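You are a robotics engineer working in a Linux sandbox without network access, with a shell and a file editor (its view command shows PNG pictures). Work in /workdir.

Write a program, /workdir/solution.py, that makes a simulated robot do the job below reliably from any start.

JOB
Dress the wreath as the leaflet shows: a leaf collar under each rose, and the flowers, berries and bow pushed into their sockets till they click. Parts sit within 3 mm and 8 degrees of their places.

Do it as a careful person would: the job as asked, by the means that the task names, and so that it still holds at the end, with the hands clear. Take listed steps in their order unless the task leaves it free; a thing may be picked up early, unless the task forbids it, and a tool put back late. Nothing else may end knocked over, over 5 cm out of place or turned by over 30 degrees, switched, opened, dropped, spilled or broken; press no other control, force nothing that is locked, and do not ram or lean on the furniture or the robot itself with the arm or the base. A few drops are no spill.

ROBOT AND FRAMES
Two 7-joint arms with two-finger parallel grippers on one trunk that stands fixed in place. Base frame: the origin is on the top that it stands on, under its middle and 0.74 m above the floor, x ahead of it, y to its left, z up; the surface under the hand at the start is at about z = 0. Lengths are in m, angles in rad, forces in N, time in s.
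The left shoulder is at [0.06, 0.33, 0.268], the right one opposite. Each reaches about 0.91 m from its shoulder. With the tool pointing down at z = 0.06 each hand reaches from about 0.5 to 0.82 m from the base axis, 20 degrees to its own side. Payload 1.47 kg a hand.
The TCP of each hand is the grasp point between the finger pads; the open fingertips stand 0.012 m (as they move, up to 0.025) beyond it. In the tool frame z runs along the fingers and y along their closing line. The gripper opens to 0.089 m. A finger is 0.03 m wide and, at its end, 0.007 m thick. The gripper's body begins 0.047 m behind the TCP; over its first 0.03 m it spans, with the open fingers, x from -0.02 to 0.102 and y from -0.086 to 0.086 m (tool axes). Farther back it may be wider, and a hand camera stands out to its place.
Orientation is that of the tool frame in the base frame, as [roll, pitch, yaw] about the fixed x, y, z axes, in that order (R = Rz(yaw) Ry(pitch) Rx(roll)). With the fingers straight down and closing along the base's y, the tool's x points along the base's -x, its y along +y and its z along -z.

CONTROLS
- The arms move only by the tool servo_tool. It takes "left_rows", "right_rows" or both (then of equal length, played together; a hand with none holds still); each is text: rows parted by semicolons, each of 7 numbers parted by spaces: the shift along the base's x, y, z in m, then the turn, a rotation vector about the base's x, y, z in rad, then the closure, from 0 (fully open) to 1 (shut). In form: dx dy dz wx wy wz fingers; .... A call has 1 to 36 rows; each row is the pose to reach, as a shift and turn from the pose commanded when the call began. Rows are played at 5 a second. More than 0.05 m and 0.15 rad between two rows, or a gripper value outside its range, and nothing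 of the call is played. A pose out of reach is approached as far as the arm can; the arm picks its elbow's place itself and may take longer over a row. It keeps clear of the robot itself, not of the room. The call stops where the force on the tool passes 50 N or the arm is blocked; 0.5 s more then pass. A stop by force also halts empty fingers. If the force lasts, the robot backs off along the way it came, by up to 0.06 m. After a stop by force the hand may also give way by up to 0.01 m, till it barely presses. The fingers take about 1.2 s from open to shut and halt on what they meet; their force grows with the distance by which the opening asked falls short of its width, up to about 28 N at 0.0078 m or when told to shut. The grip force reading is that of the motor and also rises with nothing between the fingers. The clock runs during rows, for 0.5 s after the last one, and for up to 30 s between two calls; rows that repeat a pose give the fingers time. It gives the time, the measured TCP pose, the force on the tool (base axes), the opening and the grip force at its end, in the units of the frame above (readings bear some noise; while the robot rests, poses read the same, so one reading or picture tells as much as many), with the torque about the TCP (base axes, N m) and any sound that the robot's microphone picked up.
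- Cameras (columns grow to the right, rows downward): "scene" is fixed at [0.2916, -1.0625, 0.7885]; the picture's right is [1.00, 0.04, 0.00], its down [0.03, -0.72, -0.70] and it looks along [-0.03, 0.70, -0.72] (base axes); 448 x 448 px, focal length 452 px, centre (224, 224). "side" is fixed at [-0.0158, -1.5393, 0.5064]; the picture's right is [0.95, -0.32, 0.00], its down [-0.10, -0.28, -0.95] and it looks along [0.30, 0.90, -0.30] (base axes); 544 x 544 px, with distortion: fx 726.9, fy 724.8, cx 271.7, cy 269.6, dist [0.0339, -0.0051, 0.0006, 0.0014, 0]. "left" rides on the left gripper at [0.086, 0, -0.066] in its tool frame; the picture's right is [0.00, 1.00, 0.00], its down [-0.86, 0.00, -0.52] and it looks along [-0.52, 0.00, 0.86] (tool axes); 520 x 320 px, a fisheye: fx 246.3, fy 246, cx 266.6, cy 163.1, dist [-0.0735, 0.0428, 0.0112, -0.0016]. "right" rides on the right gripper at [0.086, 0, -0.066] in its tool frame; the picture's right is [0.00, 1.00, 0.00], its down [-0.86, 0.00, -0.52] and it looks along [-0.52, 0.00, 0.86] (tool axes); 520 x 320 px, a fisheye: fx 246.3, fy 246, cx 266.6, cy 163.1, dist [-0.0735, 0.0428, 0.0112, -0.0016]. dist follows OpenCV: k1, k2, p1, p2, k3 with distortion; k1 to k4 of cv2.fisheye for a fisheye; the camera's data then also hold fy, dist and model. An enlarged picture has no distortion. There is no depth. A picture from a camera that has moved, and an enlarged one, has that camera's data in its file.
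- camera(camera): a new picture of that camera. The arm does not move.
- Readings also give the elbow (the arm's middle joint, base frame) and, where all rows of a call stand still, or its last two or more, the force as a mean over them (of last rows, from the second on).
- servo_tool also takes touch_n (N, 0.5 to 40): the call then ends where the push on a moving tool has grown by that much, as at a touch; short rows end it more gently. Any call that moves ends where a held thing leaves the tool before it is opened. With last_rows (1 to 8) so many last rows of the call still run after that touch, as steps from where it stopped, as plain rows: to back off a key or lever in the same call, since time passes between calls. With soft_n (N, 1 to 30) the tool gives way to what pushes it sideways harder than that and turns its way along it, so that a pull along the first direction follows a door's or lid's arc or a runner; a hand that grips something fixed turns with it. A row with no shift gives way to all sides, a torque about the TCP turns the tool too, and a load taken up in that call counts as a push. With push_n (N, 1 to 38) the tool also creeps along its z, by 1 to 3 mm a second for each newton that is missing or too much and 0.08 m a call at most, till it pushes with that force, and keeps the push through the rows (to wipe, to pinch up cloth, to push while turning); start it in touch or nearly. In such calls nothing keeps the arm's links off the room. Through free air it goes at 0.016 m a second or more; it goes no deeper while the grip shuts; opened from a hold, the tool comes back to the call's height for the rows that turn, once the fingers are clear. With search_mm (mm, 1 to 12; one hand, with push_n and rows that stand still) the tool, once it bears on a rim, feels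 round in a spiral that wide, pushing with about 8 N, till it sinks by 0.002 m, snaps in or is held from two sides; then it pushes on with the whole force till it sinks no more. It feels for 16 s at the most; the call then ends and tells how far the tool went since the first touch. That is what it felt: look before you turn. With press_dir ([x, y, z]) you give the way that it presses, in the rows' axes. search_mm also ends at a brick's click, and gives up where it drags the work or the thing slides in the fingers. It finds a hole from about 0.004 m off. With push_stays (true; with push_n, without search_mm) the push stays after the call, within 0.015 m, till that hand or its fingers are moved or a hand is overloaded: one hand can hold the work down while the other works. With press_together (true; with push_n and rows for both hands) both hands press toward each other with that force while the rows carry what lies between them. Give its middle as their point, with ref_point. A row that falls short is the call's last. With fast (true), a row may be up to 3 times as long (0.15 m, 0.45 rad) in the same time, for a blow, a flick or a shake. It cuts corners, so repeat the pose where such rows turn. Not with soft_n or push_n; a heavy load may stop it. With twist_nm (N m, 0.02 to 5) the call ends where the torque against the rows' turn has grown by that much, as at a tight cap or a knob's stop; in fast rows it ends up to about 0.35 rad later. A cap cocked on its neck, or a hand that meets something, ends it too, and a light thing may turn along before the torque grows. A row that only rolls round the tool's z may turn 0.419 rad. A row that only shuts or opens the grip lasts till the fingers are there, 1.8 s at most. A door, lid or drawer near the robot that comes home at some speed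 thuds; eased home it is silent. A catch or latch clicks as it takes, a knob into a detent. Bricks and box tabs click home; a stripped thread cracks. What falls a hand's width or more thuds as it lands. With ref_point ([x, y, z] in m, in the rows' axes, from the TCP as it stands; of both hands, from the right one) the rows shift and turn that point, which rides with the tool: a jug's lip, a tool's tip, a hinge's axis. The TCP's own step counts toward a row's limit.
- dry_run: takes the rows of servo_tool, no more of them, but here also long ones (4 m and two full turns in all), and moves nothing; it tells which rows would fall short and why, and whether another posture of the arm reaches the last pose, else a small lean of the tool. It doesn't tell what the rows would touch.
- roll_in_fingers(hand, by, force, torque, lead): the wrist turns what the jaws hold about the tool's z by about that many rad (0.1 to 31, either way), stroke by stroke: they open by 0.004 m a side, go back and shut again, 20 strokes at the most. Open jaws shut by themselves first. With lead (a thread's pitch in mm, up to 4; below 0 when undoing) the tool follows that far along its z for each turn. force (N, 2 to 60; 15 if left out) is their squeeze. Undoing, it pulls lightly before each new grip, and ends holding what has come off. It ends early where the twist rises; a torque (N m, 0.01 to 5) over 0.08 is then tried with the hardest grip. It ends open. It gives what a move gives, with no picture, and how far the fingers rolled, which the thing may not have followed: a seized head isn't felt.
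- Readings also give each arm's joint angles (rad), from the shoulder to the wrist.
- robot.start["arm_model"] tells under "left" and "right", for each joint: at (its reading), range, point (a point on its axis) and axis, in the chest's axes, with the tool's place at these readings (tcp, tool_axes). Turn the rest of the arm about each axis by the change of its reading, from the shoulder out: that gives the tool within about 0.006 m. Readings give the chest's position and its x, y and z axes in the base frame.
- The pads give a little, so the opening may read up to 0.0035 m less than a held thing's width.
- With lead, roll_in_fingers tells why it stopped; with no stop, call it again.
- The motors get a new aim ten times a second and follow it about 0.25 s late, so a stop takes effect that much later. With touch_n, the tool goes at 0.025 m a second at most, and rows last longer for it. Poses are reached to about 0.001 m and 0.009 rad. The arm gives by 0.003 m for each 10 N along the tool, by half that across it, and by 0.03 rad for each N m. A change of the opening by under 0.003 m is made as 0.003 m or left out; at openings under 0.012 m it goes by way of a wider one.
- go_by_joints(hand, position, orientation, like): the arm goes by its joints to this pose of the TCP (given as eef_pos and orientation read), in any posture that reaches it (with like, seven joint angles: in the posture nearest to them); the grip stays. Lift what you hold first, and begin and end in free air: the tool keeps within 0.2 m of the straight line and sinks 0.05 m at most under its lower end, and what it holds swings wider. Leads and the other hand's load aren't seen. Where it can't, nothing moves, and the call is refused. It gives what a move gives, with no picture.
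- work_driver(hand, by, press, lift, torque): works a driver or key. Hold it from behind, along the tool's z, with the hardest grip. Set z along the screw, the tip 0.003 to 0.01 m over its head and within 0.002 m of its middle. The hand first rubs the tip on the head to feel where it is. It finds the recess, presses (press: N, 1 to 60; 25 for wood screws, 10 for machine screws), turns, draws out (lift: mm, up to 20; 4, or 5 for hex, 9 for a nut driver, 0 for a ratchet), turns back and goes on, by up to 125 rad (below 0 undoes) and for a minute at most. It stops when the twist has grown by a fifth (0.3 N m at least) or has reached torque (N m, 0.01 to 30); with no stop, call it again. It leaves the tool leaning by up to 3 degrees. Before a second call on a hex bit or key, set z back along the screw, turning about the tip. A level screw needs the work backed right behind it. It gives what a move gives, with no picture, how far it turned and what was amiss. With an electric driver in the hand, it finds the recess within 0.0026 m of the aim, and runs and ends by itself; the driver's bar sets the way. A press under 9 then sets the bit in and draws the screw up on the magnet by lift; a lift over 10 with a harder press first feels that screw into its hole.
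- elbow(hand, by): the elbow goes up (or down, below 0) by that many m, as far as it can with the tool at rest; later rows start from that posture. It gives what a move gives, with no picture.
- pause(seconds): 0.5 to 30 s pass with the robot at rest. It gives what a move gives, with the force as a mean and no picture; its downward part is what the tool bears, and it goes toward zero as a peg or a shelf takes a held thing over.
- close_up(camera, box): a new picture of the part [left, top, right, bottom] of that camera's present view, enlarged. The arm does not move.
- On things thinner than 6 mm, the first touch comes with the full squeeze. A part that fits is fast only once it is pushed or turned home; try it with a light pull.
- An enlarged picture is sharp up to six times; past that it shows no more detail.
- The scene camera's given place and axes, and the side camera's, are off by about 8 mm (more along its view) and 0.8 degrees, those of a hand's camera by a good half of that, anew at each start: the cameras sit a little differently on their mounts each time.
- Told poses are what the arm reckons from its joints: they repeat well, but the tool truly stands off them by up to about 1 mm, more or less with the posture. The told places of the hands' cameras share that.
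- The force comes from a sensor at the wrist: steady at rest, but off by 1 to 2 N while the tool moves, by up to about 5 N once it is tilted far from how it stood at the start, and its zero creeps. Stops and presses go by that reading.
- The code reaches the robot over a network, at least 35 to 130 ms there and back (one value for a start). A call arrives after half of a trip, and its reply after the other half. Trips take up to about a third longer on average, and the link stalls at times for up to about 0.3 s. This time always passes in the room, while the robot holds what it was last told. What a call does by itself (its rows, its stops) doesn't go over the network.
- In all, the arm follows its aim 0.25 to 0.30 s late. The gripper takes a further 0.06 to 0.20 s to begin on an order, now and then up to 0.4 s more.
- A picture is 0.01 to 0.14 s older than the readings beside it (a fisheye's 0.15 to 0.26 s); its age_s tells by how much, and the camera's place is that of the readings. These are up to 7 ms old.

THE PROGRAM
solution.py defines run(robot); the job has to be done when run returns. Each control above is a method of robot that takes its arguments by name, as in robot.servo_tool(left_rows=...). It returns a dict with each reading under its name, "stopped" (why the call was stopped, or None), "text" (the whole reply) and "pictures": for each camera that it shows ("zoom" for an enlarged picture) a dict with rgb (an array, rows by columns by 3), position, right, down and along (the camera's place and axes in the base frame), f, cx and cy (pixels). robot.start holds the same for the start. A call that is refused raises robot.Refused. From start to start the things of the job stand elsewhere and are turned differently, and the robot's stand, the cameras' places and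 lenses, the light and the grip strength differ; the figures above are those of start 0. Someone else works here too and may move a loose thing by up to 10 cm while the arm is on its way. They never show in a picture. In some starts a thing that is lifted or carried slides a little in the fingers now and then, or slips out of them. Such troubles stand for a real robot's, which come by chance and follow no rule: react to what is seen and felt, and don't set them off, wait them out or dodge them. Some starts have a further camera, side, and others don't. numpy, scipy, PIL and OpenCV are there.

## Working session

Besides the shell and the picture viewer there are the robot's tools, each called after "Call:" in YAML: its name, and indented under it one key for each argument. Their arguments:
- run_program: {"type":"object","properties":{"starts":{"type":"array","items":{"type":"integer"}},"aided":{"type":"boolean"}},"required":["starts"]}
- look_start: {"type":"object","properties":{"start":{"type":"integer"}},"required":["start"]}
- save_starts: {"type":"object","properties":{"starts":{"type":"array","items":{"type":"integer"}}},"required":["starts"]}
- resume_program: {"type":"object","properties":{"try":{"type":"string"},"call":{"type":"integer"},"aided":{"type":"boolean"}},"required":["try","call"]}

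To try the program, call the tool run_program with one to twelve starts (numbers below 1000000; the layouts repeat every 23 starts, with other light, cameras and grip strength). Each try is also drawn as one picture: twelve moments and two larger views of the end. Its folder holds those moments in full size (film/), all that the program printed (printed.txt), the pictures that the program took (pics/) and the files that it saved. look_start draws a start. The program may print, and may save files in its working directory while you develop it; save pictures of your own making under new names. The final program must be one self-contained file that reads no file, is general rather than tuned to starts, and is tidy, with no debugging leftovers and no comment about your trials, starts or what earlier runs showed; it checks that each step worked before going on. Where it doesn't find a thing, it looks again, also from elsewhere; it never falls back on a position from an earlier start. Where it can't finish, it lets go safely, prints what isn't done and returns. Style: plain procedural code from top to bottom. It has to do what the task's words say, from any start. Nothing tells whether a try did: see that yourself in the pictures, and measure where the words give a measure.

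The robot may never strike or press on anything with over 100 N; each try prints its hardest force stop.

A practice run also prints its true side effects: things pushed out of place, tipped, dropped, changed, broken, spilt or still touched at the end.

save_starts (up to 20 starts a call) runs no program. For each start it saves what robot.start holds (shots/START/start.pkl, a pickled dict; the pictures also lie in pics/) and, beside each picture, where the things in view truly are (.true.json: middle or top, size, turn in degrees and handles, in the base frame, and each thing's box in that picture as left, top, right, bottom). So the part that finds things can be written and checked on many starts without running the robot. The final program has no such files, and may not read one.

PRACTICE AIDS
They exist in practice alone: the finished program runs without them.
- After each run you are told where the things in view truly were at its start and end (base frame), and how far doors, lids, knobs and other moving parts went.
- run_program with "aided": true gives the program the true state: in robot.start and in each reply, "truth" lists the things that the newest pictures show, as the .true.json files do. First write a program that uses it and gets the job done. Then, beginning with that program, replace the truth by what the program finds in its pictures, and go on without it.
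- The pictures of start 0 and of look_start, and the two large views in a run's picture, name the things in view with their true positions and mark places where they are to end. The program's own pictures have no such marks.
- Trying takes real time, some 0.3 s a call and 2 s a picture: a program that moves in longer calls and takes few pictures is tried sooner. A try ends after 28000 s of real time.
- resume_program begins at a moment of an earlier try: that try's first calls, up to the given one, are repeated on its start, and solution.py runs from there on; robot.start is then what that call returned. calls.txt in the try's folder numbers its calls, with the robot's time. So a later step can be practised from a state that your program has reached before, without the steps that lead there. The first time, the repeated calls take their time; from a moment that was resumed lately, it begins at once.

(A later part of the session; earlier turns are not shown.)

Call:
run_program:
  starts: [0,1,2,4,5,6,7,8,9,10,11,12]
  aided: true

```text
start 0: the program ran to its end; ended at 69 s after 57 calls; force stops 0; side effects: none; picture: runs/008_start0/film.png
truly, at the start (base frame, m): leaf collar middle [0.22, 0.04, 0.016], turned -90.0 degrees; leaf collar middle [0.144, 0.173, 0.014], turned -56.0 degrees; leaf collar middle [0.389, 0.013, 0.016], turned 155.0 degrees; leaf collar middle [0.398, 0.168, 0.016], turned 100.0 degrees; leaf collar middle [0.507, 0.034, 0.016], turned -110.0 degrees; leaf collar middle [0.499, 0.148, 0.016], turned -7.0 degrees; yellow mum middle [0.19, -0.07, 0.031], turned -90.0 degrees; purple rose middle [0.553, -0.488, 0.023], turned 54.0 degrees; berry pick middle [0.407, -0.44, 0.031], turned -81.0 degrees; pink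 rose middle [0.403, -0.65, 0.032], turned 120.0 degrees; yellow mum middle [0.47, -0.07, 0.031], turned -90.0 degrees; cream rose middle [0.482, -0.717, 0.023], turned 105.0 degrees; berry pick middle [0.309, -0.575, 0.031], turned -82.0 degrees; cream rose middle [0.38, -0.57, 0.034], turned -90.0 degrees; yellow mum middle [0.206, -0.454, 0.029], turned -78.0 degrees; pink rose middle [0.396, -0.504, 0.032], turned -104.0 degrees
truly, at the end (base frame, m): leaf collar middle [0.22, 0.04, 0.016], turned -90.0 degrees; leaf collar middle [0.144, 0.173, 0.014], turned -56.0 degrees; leaf collar middle [0.389, 0.013, 0.016], turned 155.0 degrees; leaf collar middle [0.398, 0.168, 0.016], turned 100.0 degrees; leaf collar middle [0.507, 0.034, 0.016], turned -110.0 degrees; leaf collar middle [0.499, 0.148, 0.016], turned -7.0 degrees; yellow mum middle [0.19, -0.07, 0.031], turned -90.0 degrees; purple rose middle [0.553, -0.488, 0.023], turned 54.0 degrees; berry pick middle [0.407, -0.44, 0.031], turned -81.0 degrees; pink rose middle [0.403, -0.65, 0.032], turned 120.0 degrees; yellow mum middle [0.47, -0.07, 0.031], turned -90.0 degrees; cream rose middle [0.482, -0.717, 0.023], turned 105.0 degrees; berry pick middle [0.309, -0.575, 0.031], turned -82.0 degrees; cream rose middle [0.38, -0.57, 0.034], turned -90.0 degrees; yellow mum middle [0.206, -0.454, 0.029], turned -78.0 degrees; pink rose middle [0.396, -0.504, 0.032], turned -104.0 degrees

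start 1: the program ran to its end; ended at 65 s after 57 calls; force stops 0; side effects: none; picture: runs/008_start1/film.png
truly, at the start (base frame, m): leaf collar middle [0.27, 0.09, 0.016], turned -90.0 degrees; leaf collar middle [0.343, 0.285, 0.013], turned -99.0 degrees; leaf collar middle [0.38, 0.09, 0.016], turned -56.0 degrees; leaf collar middle [0.45, 0.273, 0.016], turned -179.0 degrees; leaf collar middle [0.538, 0.096, 0.016], turned 2.0 degrees; leaf collar middle [0.572, 0.225, 0.013], turned -123.0 degrees; yellow mum middle [0.347, 0.2, 0.029], turned -63.0 degrees; purple rose middle [0.515, -0.44, 0.034], turned -90.0 degrees; berry pick middle [0.349, -0.48, 0.031], turned -30.0 degrees; pink rose middle [0.548, -0.53, 0.032], turned -149.0 degrees; yellow mum middle [0.52, -0.02, 0.031], turned -90.0 degrees; cream rose middle [0.566, -0.64, 0.023], turned -179.0 degrees; berry pick middle [0.238, -0.595, 0.031], turned -120.0 degrees; cream rose middle [0.43, -0.52, 0.034], turned -90.0 degrees; yellow mum middle [0.359, -0.406, 0.029], turned -47.0 degrees; pink rose middle [0.43, -0.435, 0.034], turned -90.0 degrees
truly, at the end (base frame, m): leaf collar middle [0.27, 0.09, 0.016], turned -90.0 degrees; leaf collar middle [0.343, 0.285, 0.013], turned -99.0 degrees; leaf collar middle [0.38, 0.09, 0.016], turned -56.0 degrees; leaf collar middle [0.45, 0.273, 0.016], turned -179.0 degrees; leaf collar middle [0.538, 0.096, 0.016], turned 2.0 degrees; leaf collar middle [0.572, 0.225, 0.013], turned -123.0 degrees; yellow mum middle [0.347, 0.2, 0.029], turned -63.0 degrees; purple rose middle [0.515, -0.44, 0.034], turned -90.0 degrees; berry pick middle [0.349, -0.48, 0.031], turned -30.0 degrees; pink rose middle [0.548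, -0.53, 0.032], turned -149.0 degrees; yellow mum middle [0.52, -0.02, 0.031], turned -90.0 degrees; cream rose middle [0.566, -0.64, 0.023], turned -179.0 degrees; berry pick middle [0.238, -0.595, 0.031], turned -120.0 degrees; cream rose middle [0.43, -0.52, 0.034], turned -90.0 degrees; yellow mum middle [0.359, -0.406, 0.029], turned -47.0 degrees; pink rose middle [0.43, -0.435, 0.034], turned -90.0 degrees

start 2: the program ran to its end; ended at 69 s after 57 calls; force stops 0; side effects: none; picture: runs/008_start2/film.png
truly, at the start (base frame, m): leaf collar middle [0.203, 0.026, 0.016], turned -5.0 degrees; leaf collar middle [0.188, 0.156, 0.016], turned 22.0 degrees; leaf collar middle [0.317, 0.012, 0.016], turned -137.0 degrees; leaf collar middle [0.313, 0.162, 0.016], turned 53.0 degrees; leaf collar middle [0.45, 0.019, 0.016], turned -150.0 degrees; leaf collar middle [0.471, 0.209, 0.016], turned 22.0 degrees; yellow mum middle [0.19, -0.07, 0.031], turned -90.0 degrees; purple rose middle [0.522, -0.503, 0.023], turned -149.0 degrees; berry pick middle [0.341, -0.547, 0.031], turned 75.0 degrees; pink rose middle [0.465, -0.575, 0.034], turned -90.0 degrees; yellow mum middle [0.47, -0.07, 0.031], turned -90.0 degrees; cream rose middle [0.491, -0.686, 0.032], turned -90.0 degrees; berry pick middle [0.308, -0.503, 0.031], turned -87.0 degrees; cream rose middle [0.336, -0.587, 0.032], turned -117.0 degrees; yellow mum middle [0.191, -0.443, 0.029], turned 82.0 degrees; pink rose middle [0.321, -0.663, 0.025], turned -62.0 degrees
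truly, at the end (base frame, m): leaf collar middle [0.203, 0.026, 0.016], turned -5.0 degrees; leaf collar middle [0.188, 0.156, 0.016], turned 22.0 degrees; leaf collar middle [0.317, 0.012, 0.016], turned -137.0 degrees; leaf collar middle [0.313, 0.162, 0.016], turned 53.0 degrees; leaf collar middle [0.45, 0.019, 0.016], turned -150.0 degrees; leaf collar middle [0.471, 0.209, 0.016], turned 22.0 degrees; yellow mum middle [0.19, -0.07, 0.031], turned -90.0 degrees; purple rose middle [0.522, -0.503, 0.023], turned -149.0 degrees; berry pick middle [0.341, -0.547, 0.031], turned 75.0 degrees; pink rose middle [0.465, -0.575, 0.034], turned -90.0 degrees; yellow mum middle [0.47, -0.07, 0.031], turned -90.0 degrees; cream rose middle [0.491, -0.686, 0.032], turned -90.0 degrees; berry pick middle [0.308, -0.503, 0.031], turned -87.0 degrees; cream rose middle [0.336, -0.587, 0.032], turned -117.0 degrees; yellow mum middle [0.191, -0.443, 0.029], turned 82.0 degrees; pink rose middle [0.321, -0.663, 0.025], turned -62.0 degrees

start 4: the program ran to its end; ended at 68 s after 57 calls; force stops 0; side effects: none; picture: runs/008_start4/film.png
truly, at the start (base frame, m): leaf collar middle [0.168, 0.005, 0.016], turned 96.0 degrees; leaf collar middle [0.14, 0.143, 0.013], turned 158.0 degrees; leaf collar middle [0.294, -0.009, 0.016], turned -38.0 degrees; leaf collar middle [0.33, 0.152, 0.016], turned -39.0 degrees; leaf collar middle [0.468, 0.02, 0.016], turned -116.0 degrees; leaf collar middle [0.5, 0.139, 0.016], turned 58.0 degrees; yellow mum middle [0.19, -0.07, 0.031], turned -90.0 degrees; purple rose middle [0.458, -0.464, 0.025], turned -172.0 degrees; berry pick middle [0.228, -0.467, 0.031], turned 179.0 degrees; pink rose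 middle [0.487, -0.592, 0.032], turned -171.0 degrees; yellow mum middle [0.47, -0.07, 0.031], turned -90.0 degrees; cream rose middle [0.508, -0.683, 0.023], turned -84.0 degrees; berry pick middle [0.43, -0.682, 0.031], turned 117.0 degrees; cream rose middle [0.391, -0.586, 0.032], turned 29.0 degrees; yellow mum middle [0.292, -0.62, 0.029], turned -170.0 degrees; pink rose middle [0.38, -0.462, 0.032], turned 119.0 degrees
truly, at the end (base frame, m): leaf collar middle [0.168, 0.005, 0.016], turned 96.0 degrees; leaf collar middle [0.14, 0.143, 0.013], turned 158.0 degrees; leaf collar middle [0.294, -0.009, 0.016], turned -38.0 degrees; leaf collar middle [0.33, 0.152, 0.016], turned -39.0 degrees; leaf collar middle [0.468, 0.02, 0.016], turned -116.0 degrees; leaf collar middle [0.5, 0.139, 0.016], turned 58.0 degrees; yellow mum middle [0.19, -0.07, 0.031], turned -90.0 degrees; purple rose middle [0.458, -0.464, 0.025], turned -172.0 degrees; berry pick middle [0.228, -0.467, 0.031], turned 179.0 degrees; pink rose middle [0.487, -0.592, 0.032], turned -171.0 degrees; yellow mum middle [0.47, -0.07, 0.031], turned -90.0 degrees; cream rose middle [0.508, -0.683, 0.023], turned -84.0 degrees; berry pick middle [0.43, -0.682, 0.031], turned 117.0 degrees; cream rose middle [0.391, -0.586, 0.032], turned 29.0 degrees; yellow mum middle [0.292, -0.62, 0.029], turned -170.0 degrees; pink rose middle [0.38, -0.462, 0.032], turned 119.0 degrees

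start 5: the program ran to its end; ended at 68 s after 57 calls; force stops 0; side effects: none; picture: runs/008_start5/film.png
truly, at the start (base frame, m): leaf collar middle [0.141, 0.014, 0.013], turned -6.0 degrees; leaf collar middle [0.135, 0.163, 0.012], turned -21.0 degrees; leaf collar middle [0.33, 0.04, 0.016], turned -56.0 degrees; leaf collar middle [0.337, 0.199, 0.016], turned -149.0 degrees; leaf collar middle [0.486, 0.062, 0.016], turned 89.0 degrees; leaf collar middle [0.466, 0.235, 0.013], turned 122.0 degrees; yellow mum middle [0.244, 0.018, 0.029], turned 97.0 degrees; purple rose middle [0.524, -0.489, 0.023], turned 97.0 degrees; berry pick middle [0.362, -0.635, 0.031], turned 77.0 degrees; pink rose middle [0.5, -0.574, 0.032], turned 7.0 degrees; yellow mum middle [0.47, -0.07, 0.031], turned -90.0 degrees; cream rose middle [0.452, -0.706, 0.023], turned -80.0 degrees; berry pick middle [0.15, -0.555, 0.022], turned 143.0 degrees; cream rose middle [0.145, -0.444, 0.023], turned 76.0 degrees; yellow mum middle [0.24, -0.712, 0.02], turned 1.0 degrees; pink rose middle [0.38, -0.485, 0.034], turned -90.0 degrees
truly, at the end (base frame, m): leaf collar middle [0.141, 0.014, 0.013], turned -6.0 degrees; leaf collar middle [0.135, 0.163, 0.012], turned -21.0 degrees; leaf collar middle [0.33, 0.04, 0.016], turned -56.0 degrees; leaf collar middle [0.337, 0.199, 0.016], turned -149.0 degrees; leaf collar middle [0.486, 0.062, 0.016], turned 89.0 degrees; leaf collar middle [0.466, 0.235, 0.013], turned 122.0 degrees; yellow mum middle [0.244, 0.018, 0.029], turned 97.0 degrees; purple rose middle [0.524, -0.489, 0.023], turned 97.0 degrees; berry pick middle [0.362, -0.635, 0.031], turned 77.0 degrees; pink rose middle [0.5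, -0.574, 0.032], turned 7.0 degrees; yellow mum middle [0.47, -0.07, 0.031], turned -90.0 degrees; cream rose middle [0.452, -0.706, 0.023], turned -80.0 degrees; berry pick middle [0.15, -0.555, 0.022], turned 143.0 degrees; cream rose middle [0.145, -0.444, 0.023], turned 76.0 degrees; yellow mum middle [0.24, -0.712, 0.02], turned 1.0 degrees; pink rose middle [0.38, -0.485, 0.034], turned -90.0 degrees

start 6: the program ran to its end; ended at 65 s after 57 calls; force stops 0; side effects: none; picture: runs/008_start6/film.png
truly, at the start (base frame, m): leaf collar middle [0.202, 0.037, 0.016], turned -178.0 degrees; leaf collar middle [0.203, 0.141, 0.016], turned 24.0 degrees; leaf collar middle [0.295, -0.023, 0.016], turned -92.0 degrees; leaf collar middle [0.35, 0.127, 0.016], turned -82.0 degrees; leaf collar middle [0.451, 0.03, 0.016], turned 162.0 degrees; leaf collar middle [0.473, 0.203, 0.016], turned -73.0 degrees; yellow mum middle [0.172, -0.046, 0.029], turned -85.0 degrees; purple rose middle [0.465, -0.49, 0.034], turned -90.0 degrees; berry pick middle [0.272, -0.715, 0.022], turned 24.0 degrees; pink rose middle [0.465, -0.575, 0.034], turned -90.0 degrees; yellow mum middle [0.47, -0.07, 0.031], turned -90.0 degrees; cream rose middle [0.509, -0.655, 0.023], turned 2.0 degrees; berry pick middle [0.199, -0.654, 0.031], turned 118.0 degrees; cream rose middle [0.38, -0.57, 0.034], turned -90.0 degrees; yellow mum middle [0.231, -0.439, 0.029], turned 67.0 degrees; pink rose middle [0.308, -0.503, 0.025], turned 62.0 degrees
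truly, at the end (base frame, m): leaf collar middle [0.202, 0.037, 0.016], turned -178.0 degrees; leaf collar middle [0.203, 0.141, 0.016], turned 24.0 degrees; leaf collar middle [0.295, -0.023, 0.016], turned -92.0 degrees; leaf collar middle [0.35, 0.127, 0.016], turned -82.0 degrees; leaf collar middle [0.451, 0.03, 0.016], turned 162.0 degrees; leaf collar middle [0.473, 0.203, 0.016], turned -73.0 degrees; yellow mum middle [0.172, -0.046, 0.029], turned -85.0 degrees; purple rose middle [0.465, -0.49, 0.034], turned -90.0 degrees; berry pick middle [0.272, -0.715, 0.022], turned 24.0 degrees; pink rose middle [0.465, -0.575, 0.034], turned -90.0 degrees; yellow mum middle [0.47, -0.07, 0.031], turned -90.0 degrees; cream rose middle [0.509, -0.655, 0.023], turned 2.0 degrees; berry pick middle [0.199, -0.654, 0.031], turned 118.0 degrees; cream rose middle [0.38, -0.57, 0.034], turned -90.0 degrees; yellow mum middle [0.231, -0.439, 0.029], turned 67.0 degrees; pink rose middle [0.308, -0.503, 0.025], turned 62.0 degrees

start 7: the program ran to its end; ended at 67 s after 57 calls; force stops 0; side effects: none; picture: runs/008_start7/film.png
truly, at the start (base frame, m): leaf collar middle [0.199, 0.018, 0.016], turned -166.0 degrees; leaf collar middle [0.142, 0.142, 0.013], turned 66.0 degrees; leaf collar middle [0.375, 0.024, 0.016], turned 150.0 degrees; leaf collar middle [0.33, 0.152, 0.016], turned -39.0 degrees; leaf collar middle [0.512, 0.054, 0.015], turned 90.0 degrees; leaf collar middle [0.487, 0.17, 0.016], turned -70.0 degrees; yellow mum middle [0.19, -0.07, 0.031], turned -90.0 degrees; purple rose middle [0.465, -0.49, 0.034], turned -90.0 degrees; berry pick middle [0.173, -0.439, 0.031], turned 115.0 degrees; pink rose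 middle [0.446, -0.556, 0.032], turned -86.0 degrees; yellow mum middle [0.47, -0.07, 0.031], turned -90.0 degrees; cream rose middle [0.486, -0.668, 0.032], turned -179.0 degrees; berry pick middle [0.385, -0.528, 0.027], turned 35.0 degrees; cream rose middle [0.152, -0.588, 0.023], turned -9.0 degrees; yellow mum middle [0.207, -0.504, 0.029], turned 173.0 degrees; pink rose middle [0.38, -0.485, 0.034], turned -91.0 degrees
truly, at the end (base frame, m): leaf collar middle [0.199, 0.018, 0.016], turned -166.0 degrees; leaf collar middle [0.142, 0.142, 0.013], turned 66.0 degrees; leaf collar middle [0.375, 0.024, 0.016], turned 150.0 degrees; leaf collar middle [0.33, 0.152, 0.016], turned -39.0 degrees; leaf collar middle [0.512, 0.054, 0.015], turned 90.0 degrees; leaf collar middle [0.487, 0.17, 0.016], turned -70.0 degrees; yellow mum middle [0.19, -0.07, 0.031], turned -90.0 degrees; purple rose middle [0.465, -0.49, 0.034], turned -90.0 degrees; berry pick middle [0.173, -0.439, 0.031], turned 115.0 degrees; pink rose middle [0.446, -0.556, 0.032], turned -86.0 degrees; yellow mum middle [0.47, -0.07, 0.031], turned -90.0 degrees; cream rose middle [0.486, -0.668, 0.032], turned -179.0 degrees; berry pick middle [0.385, -0.528, 0.027], turned 35.0 degrees; cream rose middle [0.152, -0.588, 0.023], turned -9.0 degrees; yellow mum middle [0.207, -0.504, 0.029], turned 173.0 degrees; pink rose middle [0.38, -0.485, 0.034], turned -91.0 degrees

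start 8: the program ran to its end; ended at 66 s after 57 calls; force stops 0; side effects: none; picture: runs/008_start8/film.png
truly, at the start (base frame, m): leaf collar middle [0.189, 0.006, 0.016], turned 82.0 degrees; leaf collar middle [0.167, 0.163, 0.016], turned -147.0 degrees; leaf collar middle [0.33, 0.04, 0.016], turned -56.0 degrees; leaf collar middle [0.31, 0.158, 0.016], turned 168.0 degrees; leaf collar middle [0.456, 0.091, 0.016], turned -8.0 degrees; leaf collar middle [0.448, 0.234, 0.013], turned 100.0 degrees; yellow mum middle [0.19, -0.07, 0.031], turned -90.0 degrees; purple rose middle [0.162, -0.51, 0.032], turned -69.0 degrees; berry pick middle [0.235, -0.492, 0.031], turned -130.0 degrees; pink rose middle [0.509, -0.557, 0.023], turned 91.0 degrees; yellow mum middle [0.47, -0.07, 0.031], turned -90.0 degrees; cream rose middle [0.466, -0.689, 0.032], turned -163.0 degrees; berry pick middle [0.238, -0.711, 0.022], turned -127.0 degrees; cream rose middle [0.38, -0.57, 0.034], turned -90.0 degrees; yellow mum middle [0.307, -0.458, 0.023], turned -173.0 degrees; pink rose middle [0.38, -0.45, 0.032], turned -179.0 degrees
truly, at the end (base frame, m): leaf collar middle [0.189, 0.006, 0.016], turned 82.0 degrees; leaf collar middle [0.167, 0.163, 0.016], turned -147.0 degrees; leaf collar middle [0.33, 0.04, 0.016], turned -56.0 degrees; leaf collar middle [0.31, 0.158, 0.016], turned 168.0 degrees; leaf collar middle [0.456, 0.091, 0.016], turned -8.0 degrees; leaf collar middle [0.448, 0.234, 0.013], turned 100.0 degrees; yellow mum middle [0.19, -0.07, 0.031], turned -90.0 degrees; purple rose middle [0.162, -0.51, 0.032], turned -69.0 degrees; berry pick middle [0.235, -0.492, 0.031], turned -130.0 degrees; pink rose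 middle [0.509, -0.557, 0.023], turned 91.0 degrees; yellow mum middle [0.47, -0.07, 0.031], turned -90.0 degrees; cream rose middle [0.466, -0.689, 0.032], turned -163.0 degrees; berry pick middle [0.238, -0.711, 0.022], turned -127.0 degrees; cream rose middle [0.38, -0.57, 0.034], turned -90.0 degrees; yellow mum middle [0.307, -0.458, 0.023], turned -173.0 degrees; pink rose middle [0.38, -0.45, 0.032], turned -179.0 degrees

start 9: the program ran to its end; ended at 69 s after 57 calls; force stops 0; side effects: none; picture: runs/008_start9/film.png
truly, at the start (base frame, m): leaf collar middle [0.151, 0.004, 0.015], turned 5.0 degrees; leaf collar middle [0.171, 0.175, 0.016], turned 70.0 degrees; leaf collar middle [0.288, 0.017, 0.016], turned -104.0 degrees; leaf collar middle [0.322, 0.234, 0.013], turned -97.0 degrees; leaf collar middle [0.46, 0.035, 0.016], turned -170.0 degrees; leaf collar middle [0.49, 0.209, 0.016], turned -106.0 degrees; yellow mum middle [0.19, -0.07, 0.031], turned -90.0 degrees; purple rose middle [0.484, -0.48, 0.032], turned 120.0 degrees; berry pick middle [0.349, -0.557, 0.031], turned 28.0 degrees; pink rose middle [0.465, -0.575, 0.034], turned -90.0 degrees; yellow mum middle [0.406, 0.186, 0.029], turned 19.0 degrees; cream rose middle [0.451, -0.677, 0.032], turned -178.0 degrees; berry pick middle [0.232, -0.659, 0.031], turned 143.0 degrees; cream rose middle [0.269, -0.561, 0.032], turned 24.0 degrees; yellow mum middle [0.188, -0.445, 0.029], turned -153.0 degrees; pink rose middle [0.362, -0.461, 0.032], turned 52.0 degrees
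truly, at the end (base frame, m): leaf collar middle [0.151, 0.004, 0.015], turned 5.0 degrees; leaf collar middle [0.171, 0.175, 0.016], turned 70.0 degrees; leaf collar middle [0.288, 0.017, 0.016], turned -104.0 degrees; leaf collar middle [0.322, 0.234, 0.013], turned -97.0 degrees; leaf collar middle [0.46, 0.035, 0.016], turned -170.0 degrees; leaf collar middle [0.49, 0.209, 0.016], turned -106.0 degrees; yellow mum middle [0.19, -0.07, 0.031], turned -90.0 degrees; purple rose middle [0.484, -0.48, 0.032], turned 120.0 degrees; berry pick middle [0.349, -0.557, 0.031], turned 28.0 degrees; pink rose middle [0.465, -0.575, 0.034], turned -90.0 degrees; yellow mum middle [0.406, 0.186, 0.029], turned 19.0 degrees; cream rose middle [0.451, -0.677, 0.032], turned -178.0 degrees; berry pick middle [0.232, -0.659, 0.031], turned 143.0 degrees; cream rose middle [0.269, -0.561, 0.032], turned 24.0 degrees; yellow mum middle [0.188, -0.445, 0.029], turned -153.0 degrees; pink rose middle [0.362, -0.461, 0.032], turned 52.0 degrees

start 10: the program ran to its end; ended at 70 s after 57 calls; force stops 0; side effects: none; picture: runs/008_start10/film.png
truly, at the start (base frame, m): leaf collar middle [0.22, 0.04, 0.016], turned -90.0 degrees; leaf collar middle [0.184, 0.149, 0.016], turned -83.0 degrees; leaf collar middle [0.323, 0.073, 0.016], turned 59.0 degrees; leaf collar middle [0.36, 0.21, 0.016], turned -13.0 degrees; leaf collar middle [0.44, 0.04, 0.016], turned -22.0 degrees; leaf collar middle [0.467, 0.187, 0.016], turned -177.0 degrees; yellow mum middle [0.142, 0.025, 0.02], turned -121.0 degrees; purple rose middle [0.465, -0.49, 0.034], turned -90.0 degrees; berry pick middle [0.254, -0.46, 0.031], turned 56.0 degrees; pink rose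 middle [0.465, -0.575, 0.034], turned -90.0 degrees; yellow mum middle [0.47, -0.07, 0.031], turned -90.0 degrees; cream rose middle [0.465, -0.66, 0.034], turned -90.0 degrees; berry pick middle [0.362, -0.613, 0.031], turned 98.0 degrees; cream rose middle [0.38, -0.57, 0.034], turned -90.0 degrees; yellow mum middle [0.218, -0.624, 0.029], turned -175.0 degrees; pink rose middle [0.341, -0.486, 0.032], turned 84.0 degrees
truly, at the end (base frame, m): leaf collar middle [0.22, 0.04, 0.016], turned -90.0 degrees; leaf collar middle [0.184, 0.149, 0.016], turned -83.0 degrees; leaf collar middle [0.323, 0.073, 0.016], turned 59.0 degrees; leaf collar middle [0.36, 0.21, 0.016], turned -13.0 degrees; leaf collar middle [0.44, 0.04, 0.016], turned -22.0 degrees; leaf collar middle [0.467, 0.187, 0.016], turned -177.0 degrees; yellow mum middle [0.142, 0.025, 0.02], turned -121.0 degrees; purple rose middle [0.465, -0.49, 0.034], turned -90.0 degrees; berry pick middle [0.254, -0.46, 0.031], turned 56.0 degrees; pink rose middle [0.465, -0.575, 0.034], turned -90.0 degrees; yellow mum middle [0.47, -0.07, 0.031], turned -90.0 degrees; cream rose middle [0.465, -0.66, 0.034], turned -90.0 degrees; berry pick middle [0.362, -0.613, 0.031], turned 98.0 degrees; cream rose middle [0.38, -0.57, 0.034], turned -90.0 degrees; yellow mum middle [0.218, -0.624, 0.029], turned -175.0 degrees; pink rose middle [0.341, -0.486, 0.032], turned 84.0 degrees

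start 11: the program ran to its end; ended at 68 s after 57 calls; force stops 0; side effects: none; picture: runs/008_start11/film.png
truly, at the start (base frame, m): leaf collar middle [0.22, 0.04, 0.016], turned -90.0 degrees; leaf collar middle [0.137, 0.195, 0.013], turned 17.0 degrees; leaf collar middle [0.319, 0.065, 0.016], turned 85.0 degrees; leaf collar middle [0.341, 0.213, 0.016], turned 140.0 degrees; leaf collar middle [0.496, 0.085, 0.016], turned 39.0 degrees; leaf collar middle [0.491, 0.231, 0.014], turned -42.0 degrees; yellow mum middle [0.19, -0.07, 0.031], turned -90.0 degrees; purple rose middle [0.465, -0.49, 0.034], turned -90.0 degrees; berry pick middle [0.257, -0.485, 0.031], turned -175.0 degrees; pink rose middle [0.523, -0.699, 0.023], turned 20.0 degrees; yellow mum middle [0.431, -0.017, 0.029], turned 157.0 degrees; cream rose middle [0.306, -0.718, 0.023], turned -157.0 degrees; berry pick middle [0.524, -0.493, 0.022], turned 87.0 degrees; cream rose middle [0.188, -0.674, 0.032], turned 127.0 degrees; yellow mum middle [0.381, -0.455, 0.029], turned -130.0 degrees; pink rose middle [0.36, -0.536, 0.032], turned 0.0 degrees
truly, at the end (base frame, m): leaf collar middle [0.22, 0.04, 0.016], turned -90.0 degrees; leaf collar middle [0.137, 0.195, 0.013], turned 17.0 degrees; leaf collar middle [0.319, 0.065, 0.016], turned 85.0 degrees; leaf collar middle [0.341, 0.213, 0.016], turned 140.0 degrees; leaf collar middle [0.496, 0.085, 0.016], turned 39.0 degrees; leaf collar middle [0.491, 0.231, 0.014], turned -42.0 degrees; yellow mum middle [0.19, -0.07, 0.031], turned -90.0 degrees; purple rose middle [0.465, -0.49, 0.034], turned -90.0 degrees; berry pick middle [0.257, -0.485, 0.031], turned -175.0 degrees; pink rose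 middle [0.523, -0.699, 0.023], turned 20.0 degrees; yellow mum middle [0.431, -0.017, 0.029], turned 157.0 degrees; cream rose middle [0.306, -0.718, 0.023], turned -157.0 degrees; berry pick middle [0.524, -0.493, 0.022], turned 87.0 degrees; cream rose middle [0.188, -0.674, 0.032], turned 127.0 degrees; yellow mum middle [0.381, -0.455, 0.029], turned -130.0 degrees; pink rose middle [0.36, -0.536, 0.032], turned 0.0 degrees

start 12: the program ran to its end; ended at 66 s after 57 calls; force stops 0; side effects: none; picture: runs/008_start12/film.png
truly, at the start (base frame, m): leaf collar middle [0.168, 0.044, 0.016], turned 169.0 degrees; leaf collar middle [0.22, 0.152, 0.016], turned -73.0 degrees; leaf collar middle [0.39, -0.025, 0.016], turned -97.0 degrees; leaf collar middle [0.364, 0.183, 0.016], turned 101.0 degrees; leaf collar middle [0.491, 0.033, 0.016], turned 159.0 degrees; leaf collar middle [0.492, 0.202, 0.016], turned 100.0 degrees; yellow mum middle [0.171, -0.042, 0.029], turned 81.0 degrees; purple rose middle [0.465, -0.49, 0.034], turned -90.0 degrees; berry pick middle [0.233, -0.67, 0.031], turned -45.0 degrees; pink rose middle [0.4, -0.597, 0.032], turned 10.0 degrees; yellow mum middle [0.47, -0.07, 0.031], turned -90.0 degrees; cream rose middle [0.519, -0.685, 0.023], turned 79.0 degrees; berry pick middle [0.331, -0.584, 0.031], turned 50.0 degrees; cream rose middle [0.308, -0.713, 0.023], turned 167.0 degrees; yellow mum middle [0.19, -0.41, 0.031], turned -90.0 degrees; pink rose middle [0.335, -0.453, 0.032], turned 109.0 degrees
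truly, at the end (base frame, m): leaf collar middle [0.168, 0.044, 0.016], turned 169.0 degrees; leaf collar middle [0.22, 0.152, 0.016], turned -73.0 degrees; leaf collar middle [0.39, -0.025, 0.016], turned -97.0 degrees; leaf collar middle [0.364, 0.183, 0.016], turned 101.0 degrees; leaf collar middle [0.491, 0.033, 0.016], turned 159.0 degrees; leaf collar middle [0.492, 0.202, 0.016], turned 100.0 degrees; yellow mum middle [0.171, -0.042, 0.029], turned 81.0 degrees; purple rose middle [0.465, -0.49, 0.034], turned -90.0 degrees; berry pick middle [0.233, -0.67, 0.031], turned -45.0 degrees; pink rose middle [0.4, -0.597, 0.032], turned 10.0 degrees; yellow mum middle [0.47, -0.07, 0.031], turned -90.0 degrees; cream rose middle [0.519, -0.685, 0.023], turned 79.0 degrees; berry pick middle [0.331, -0.584, 0.031], turned 50.0 degrees; cream rose middle [0.308, -0.713, 0.023], turned 167.0 degrees; yellow mum middle [0.19, -0.41, 0.031], turned -90.0 degrees; pink rose middle [0.335, -0.453, 0.032], turned 109.0 degrees
```

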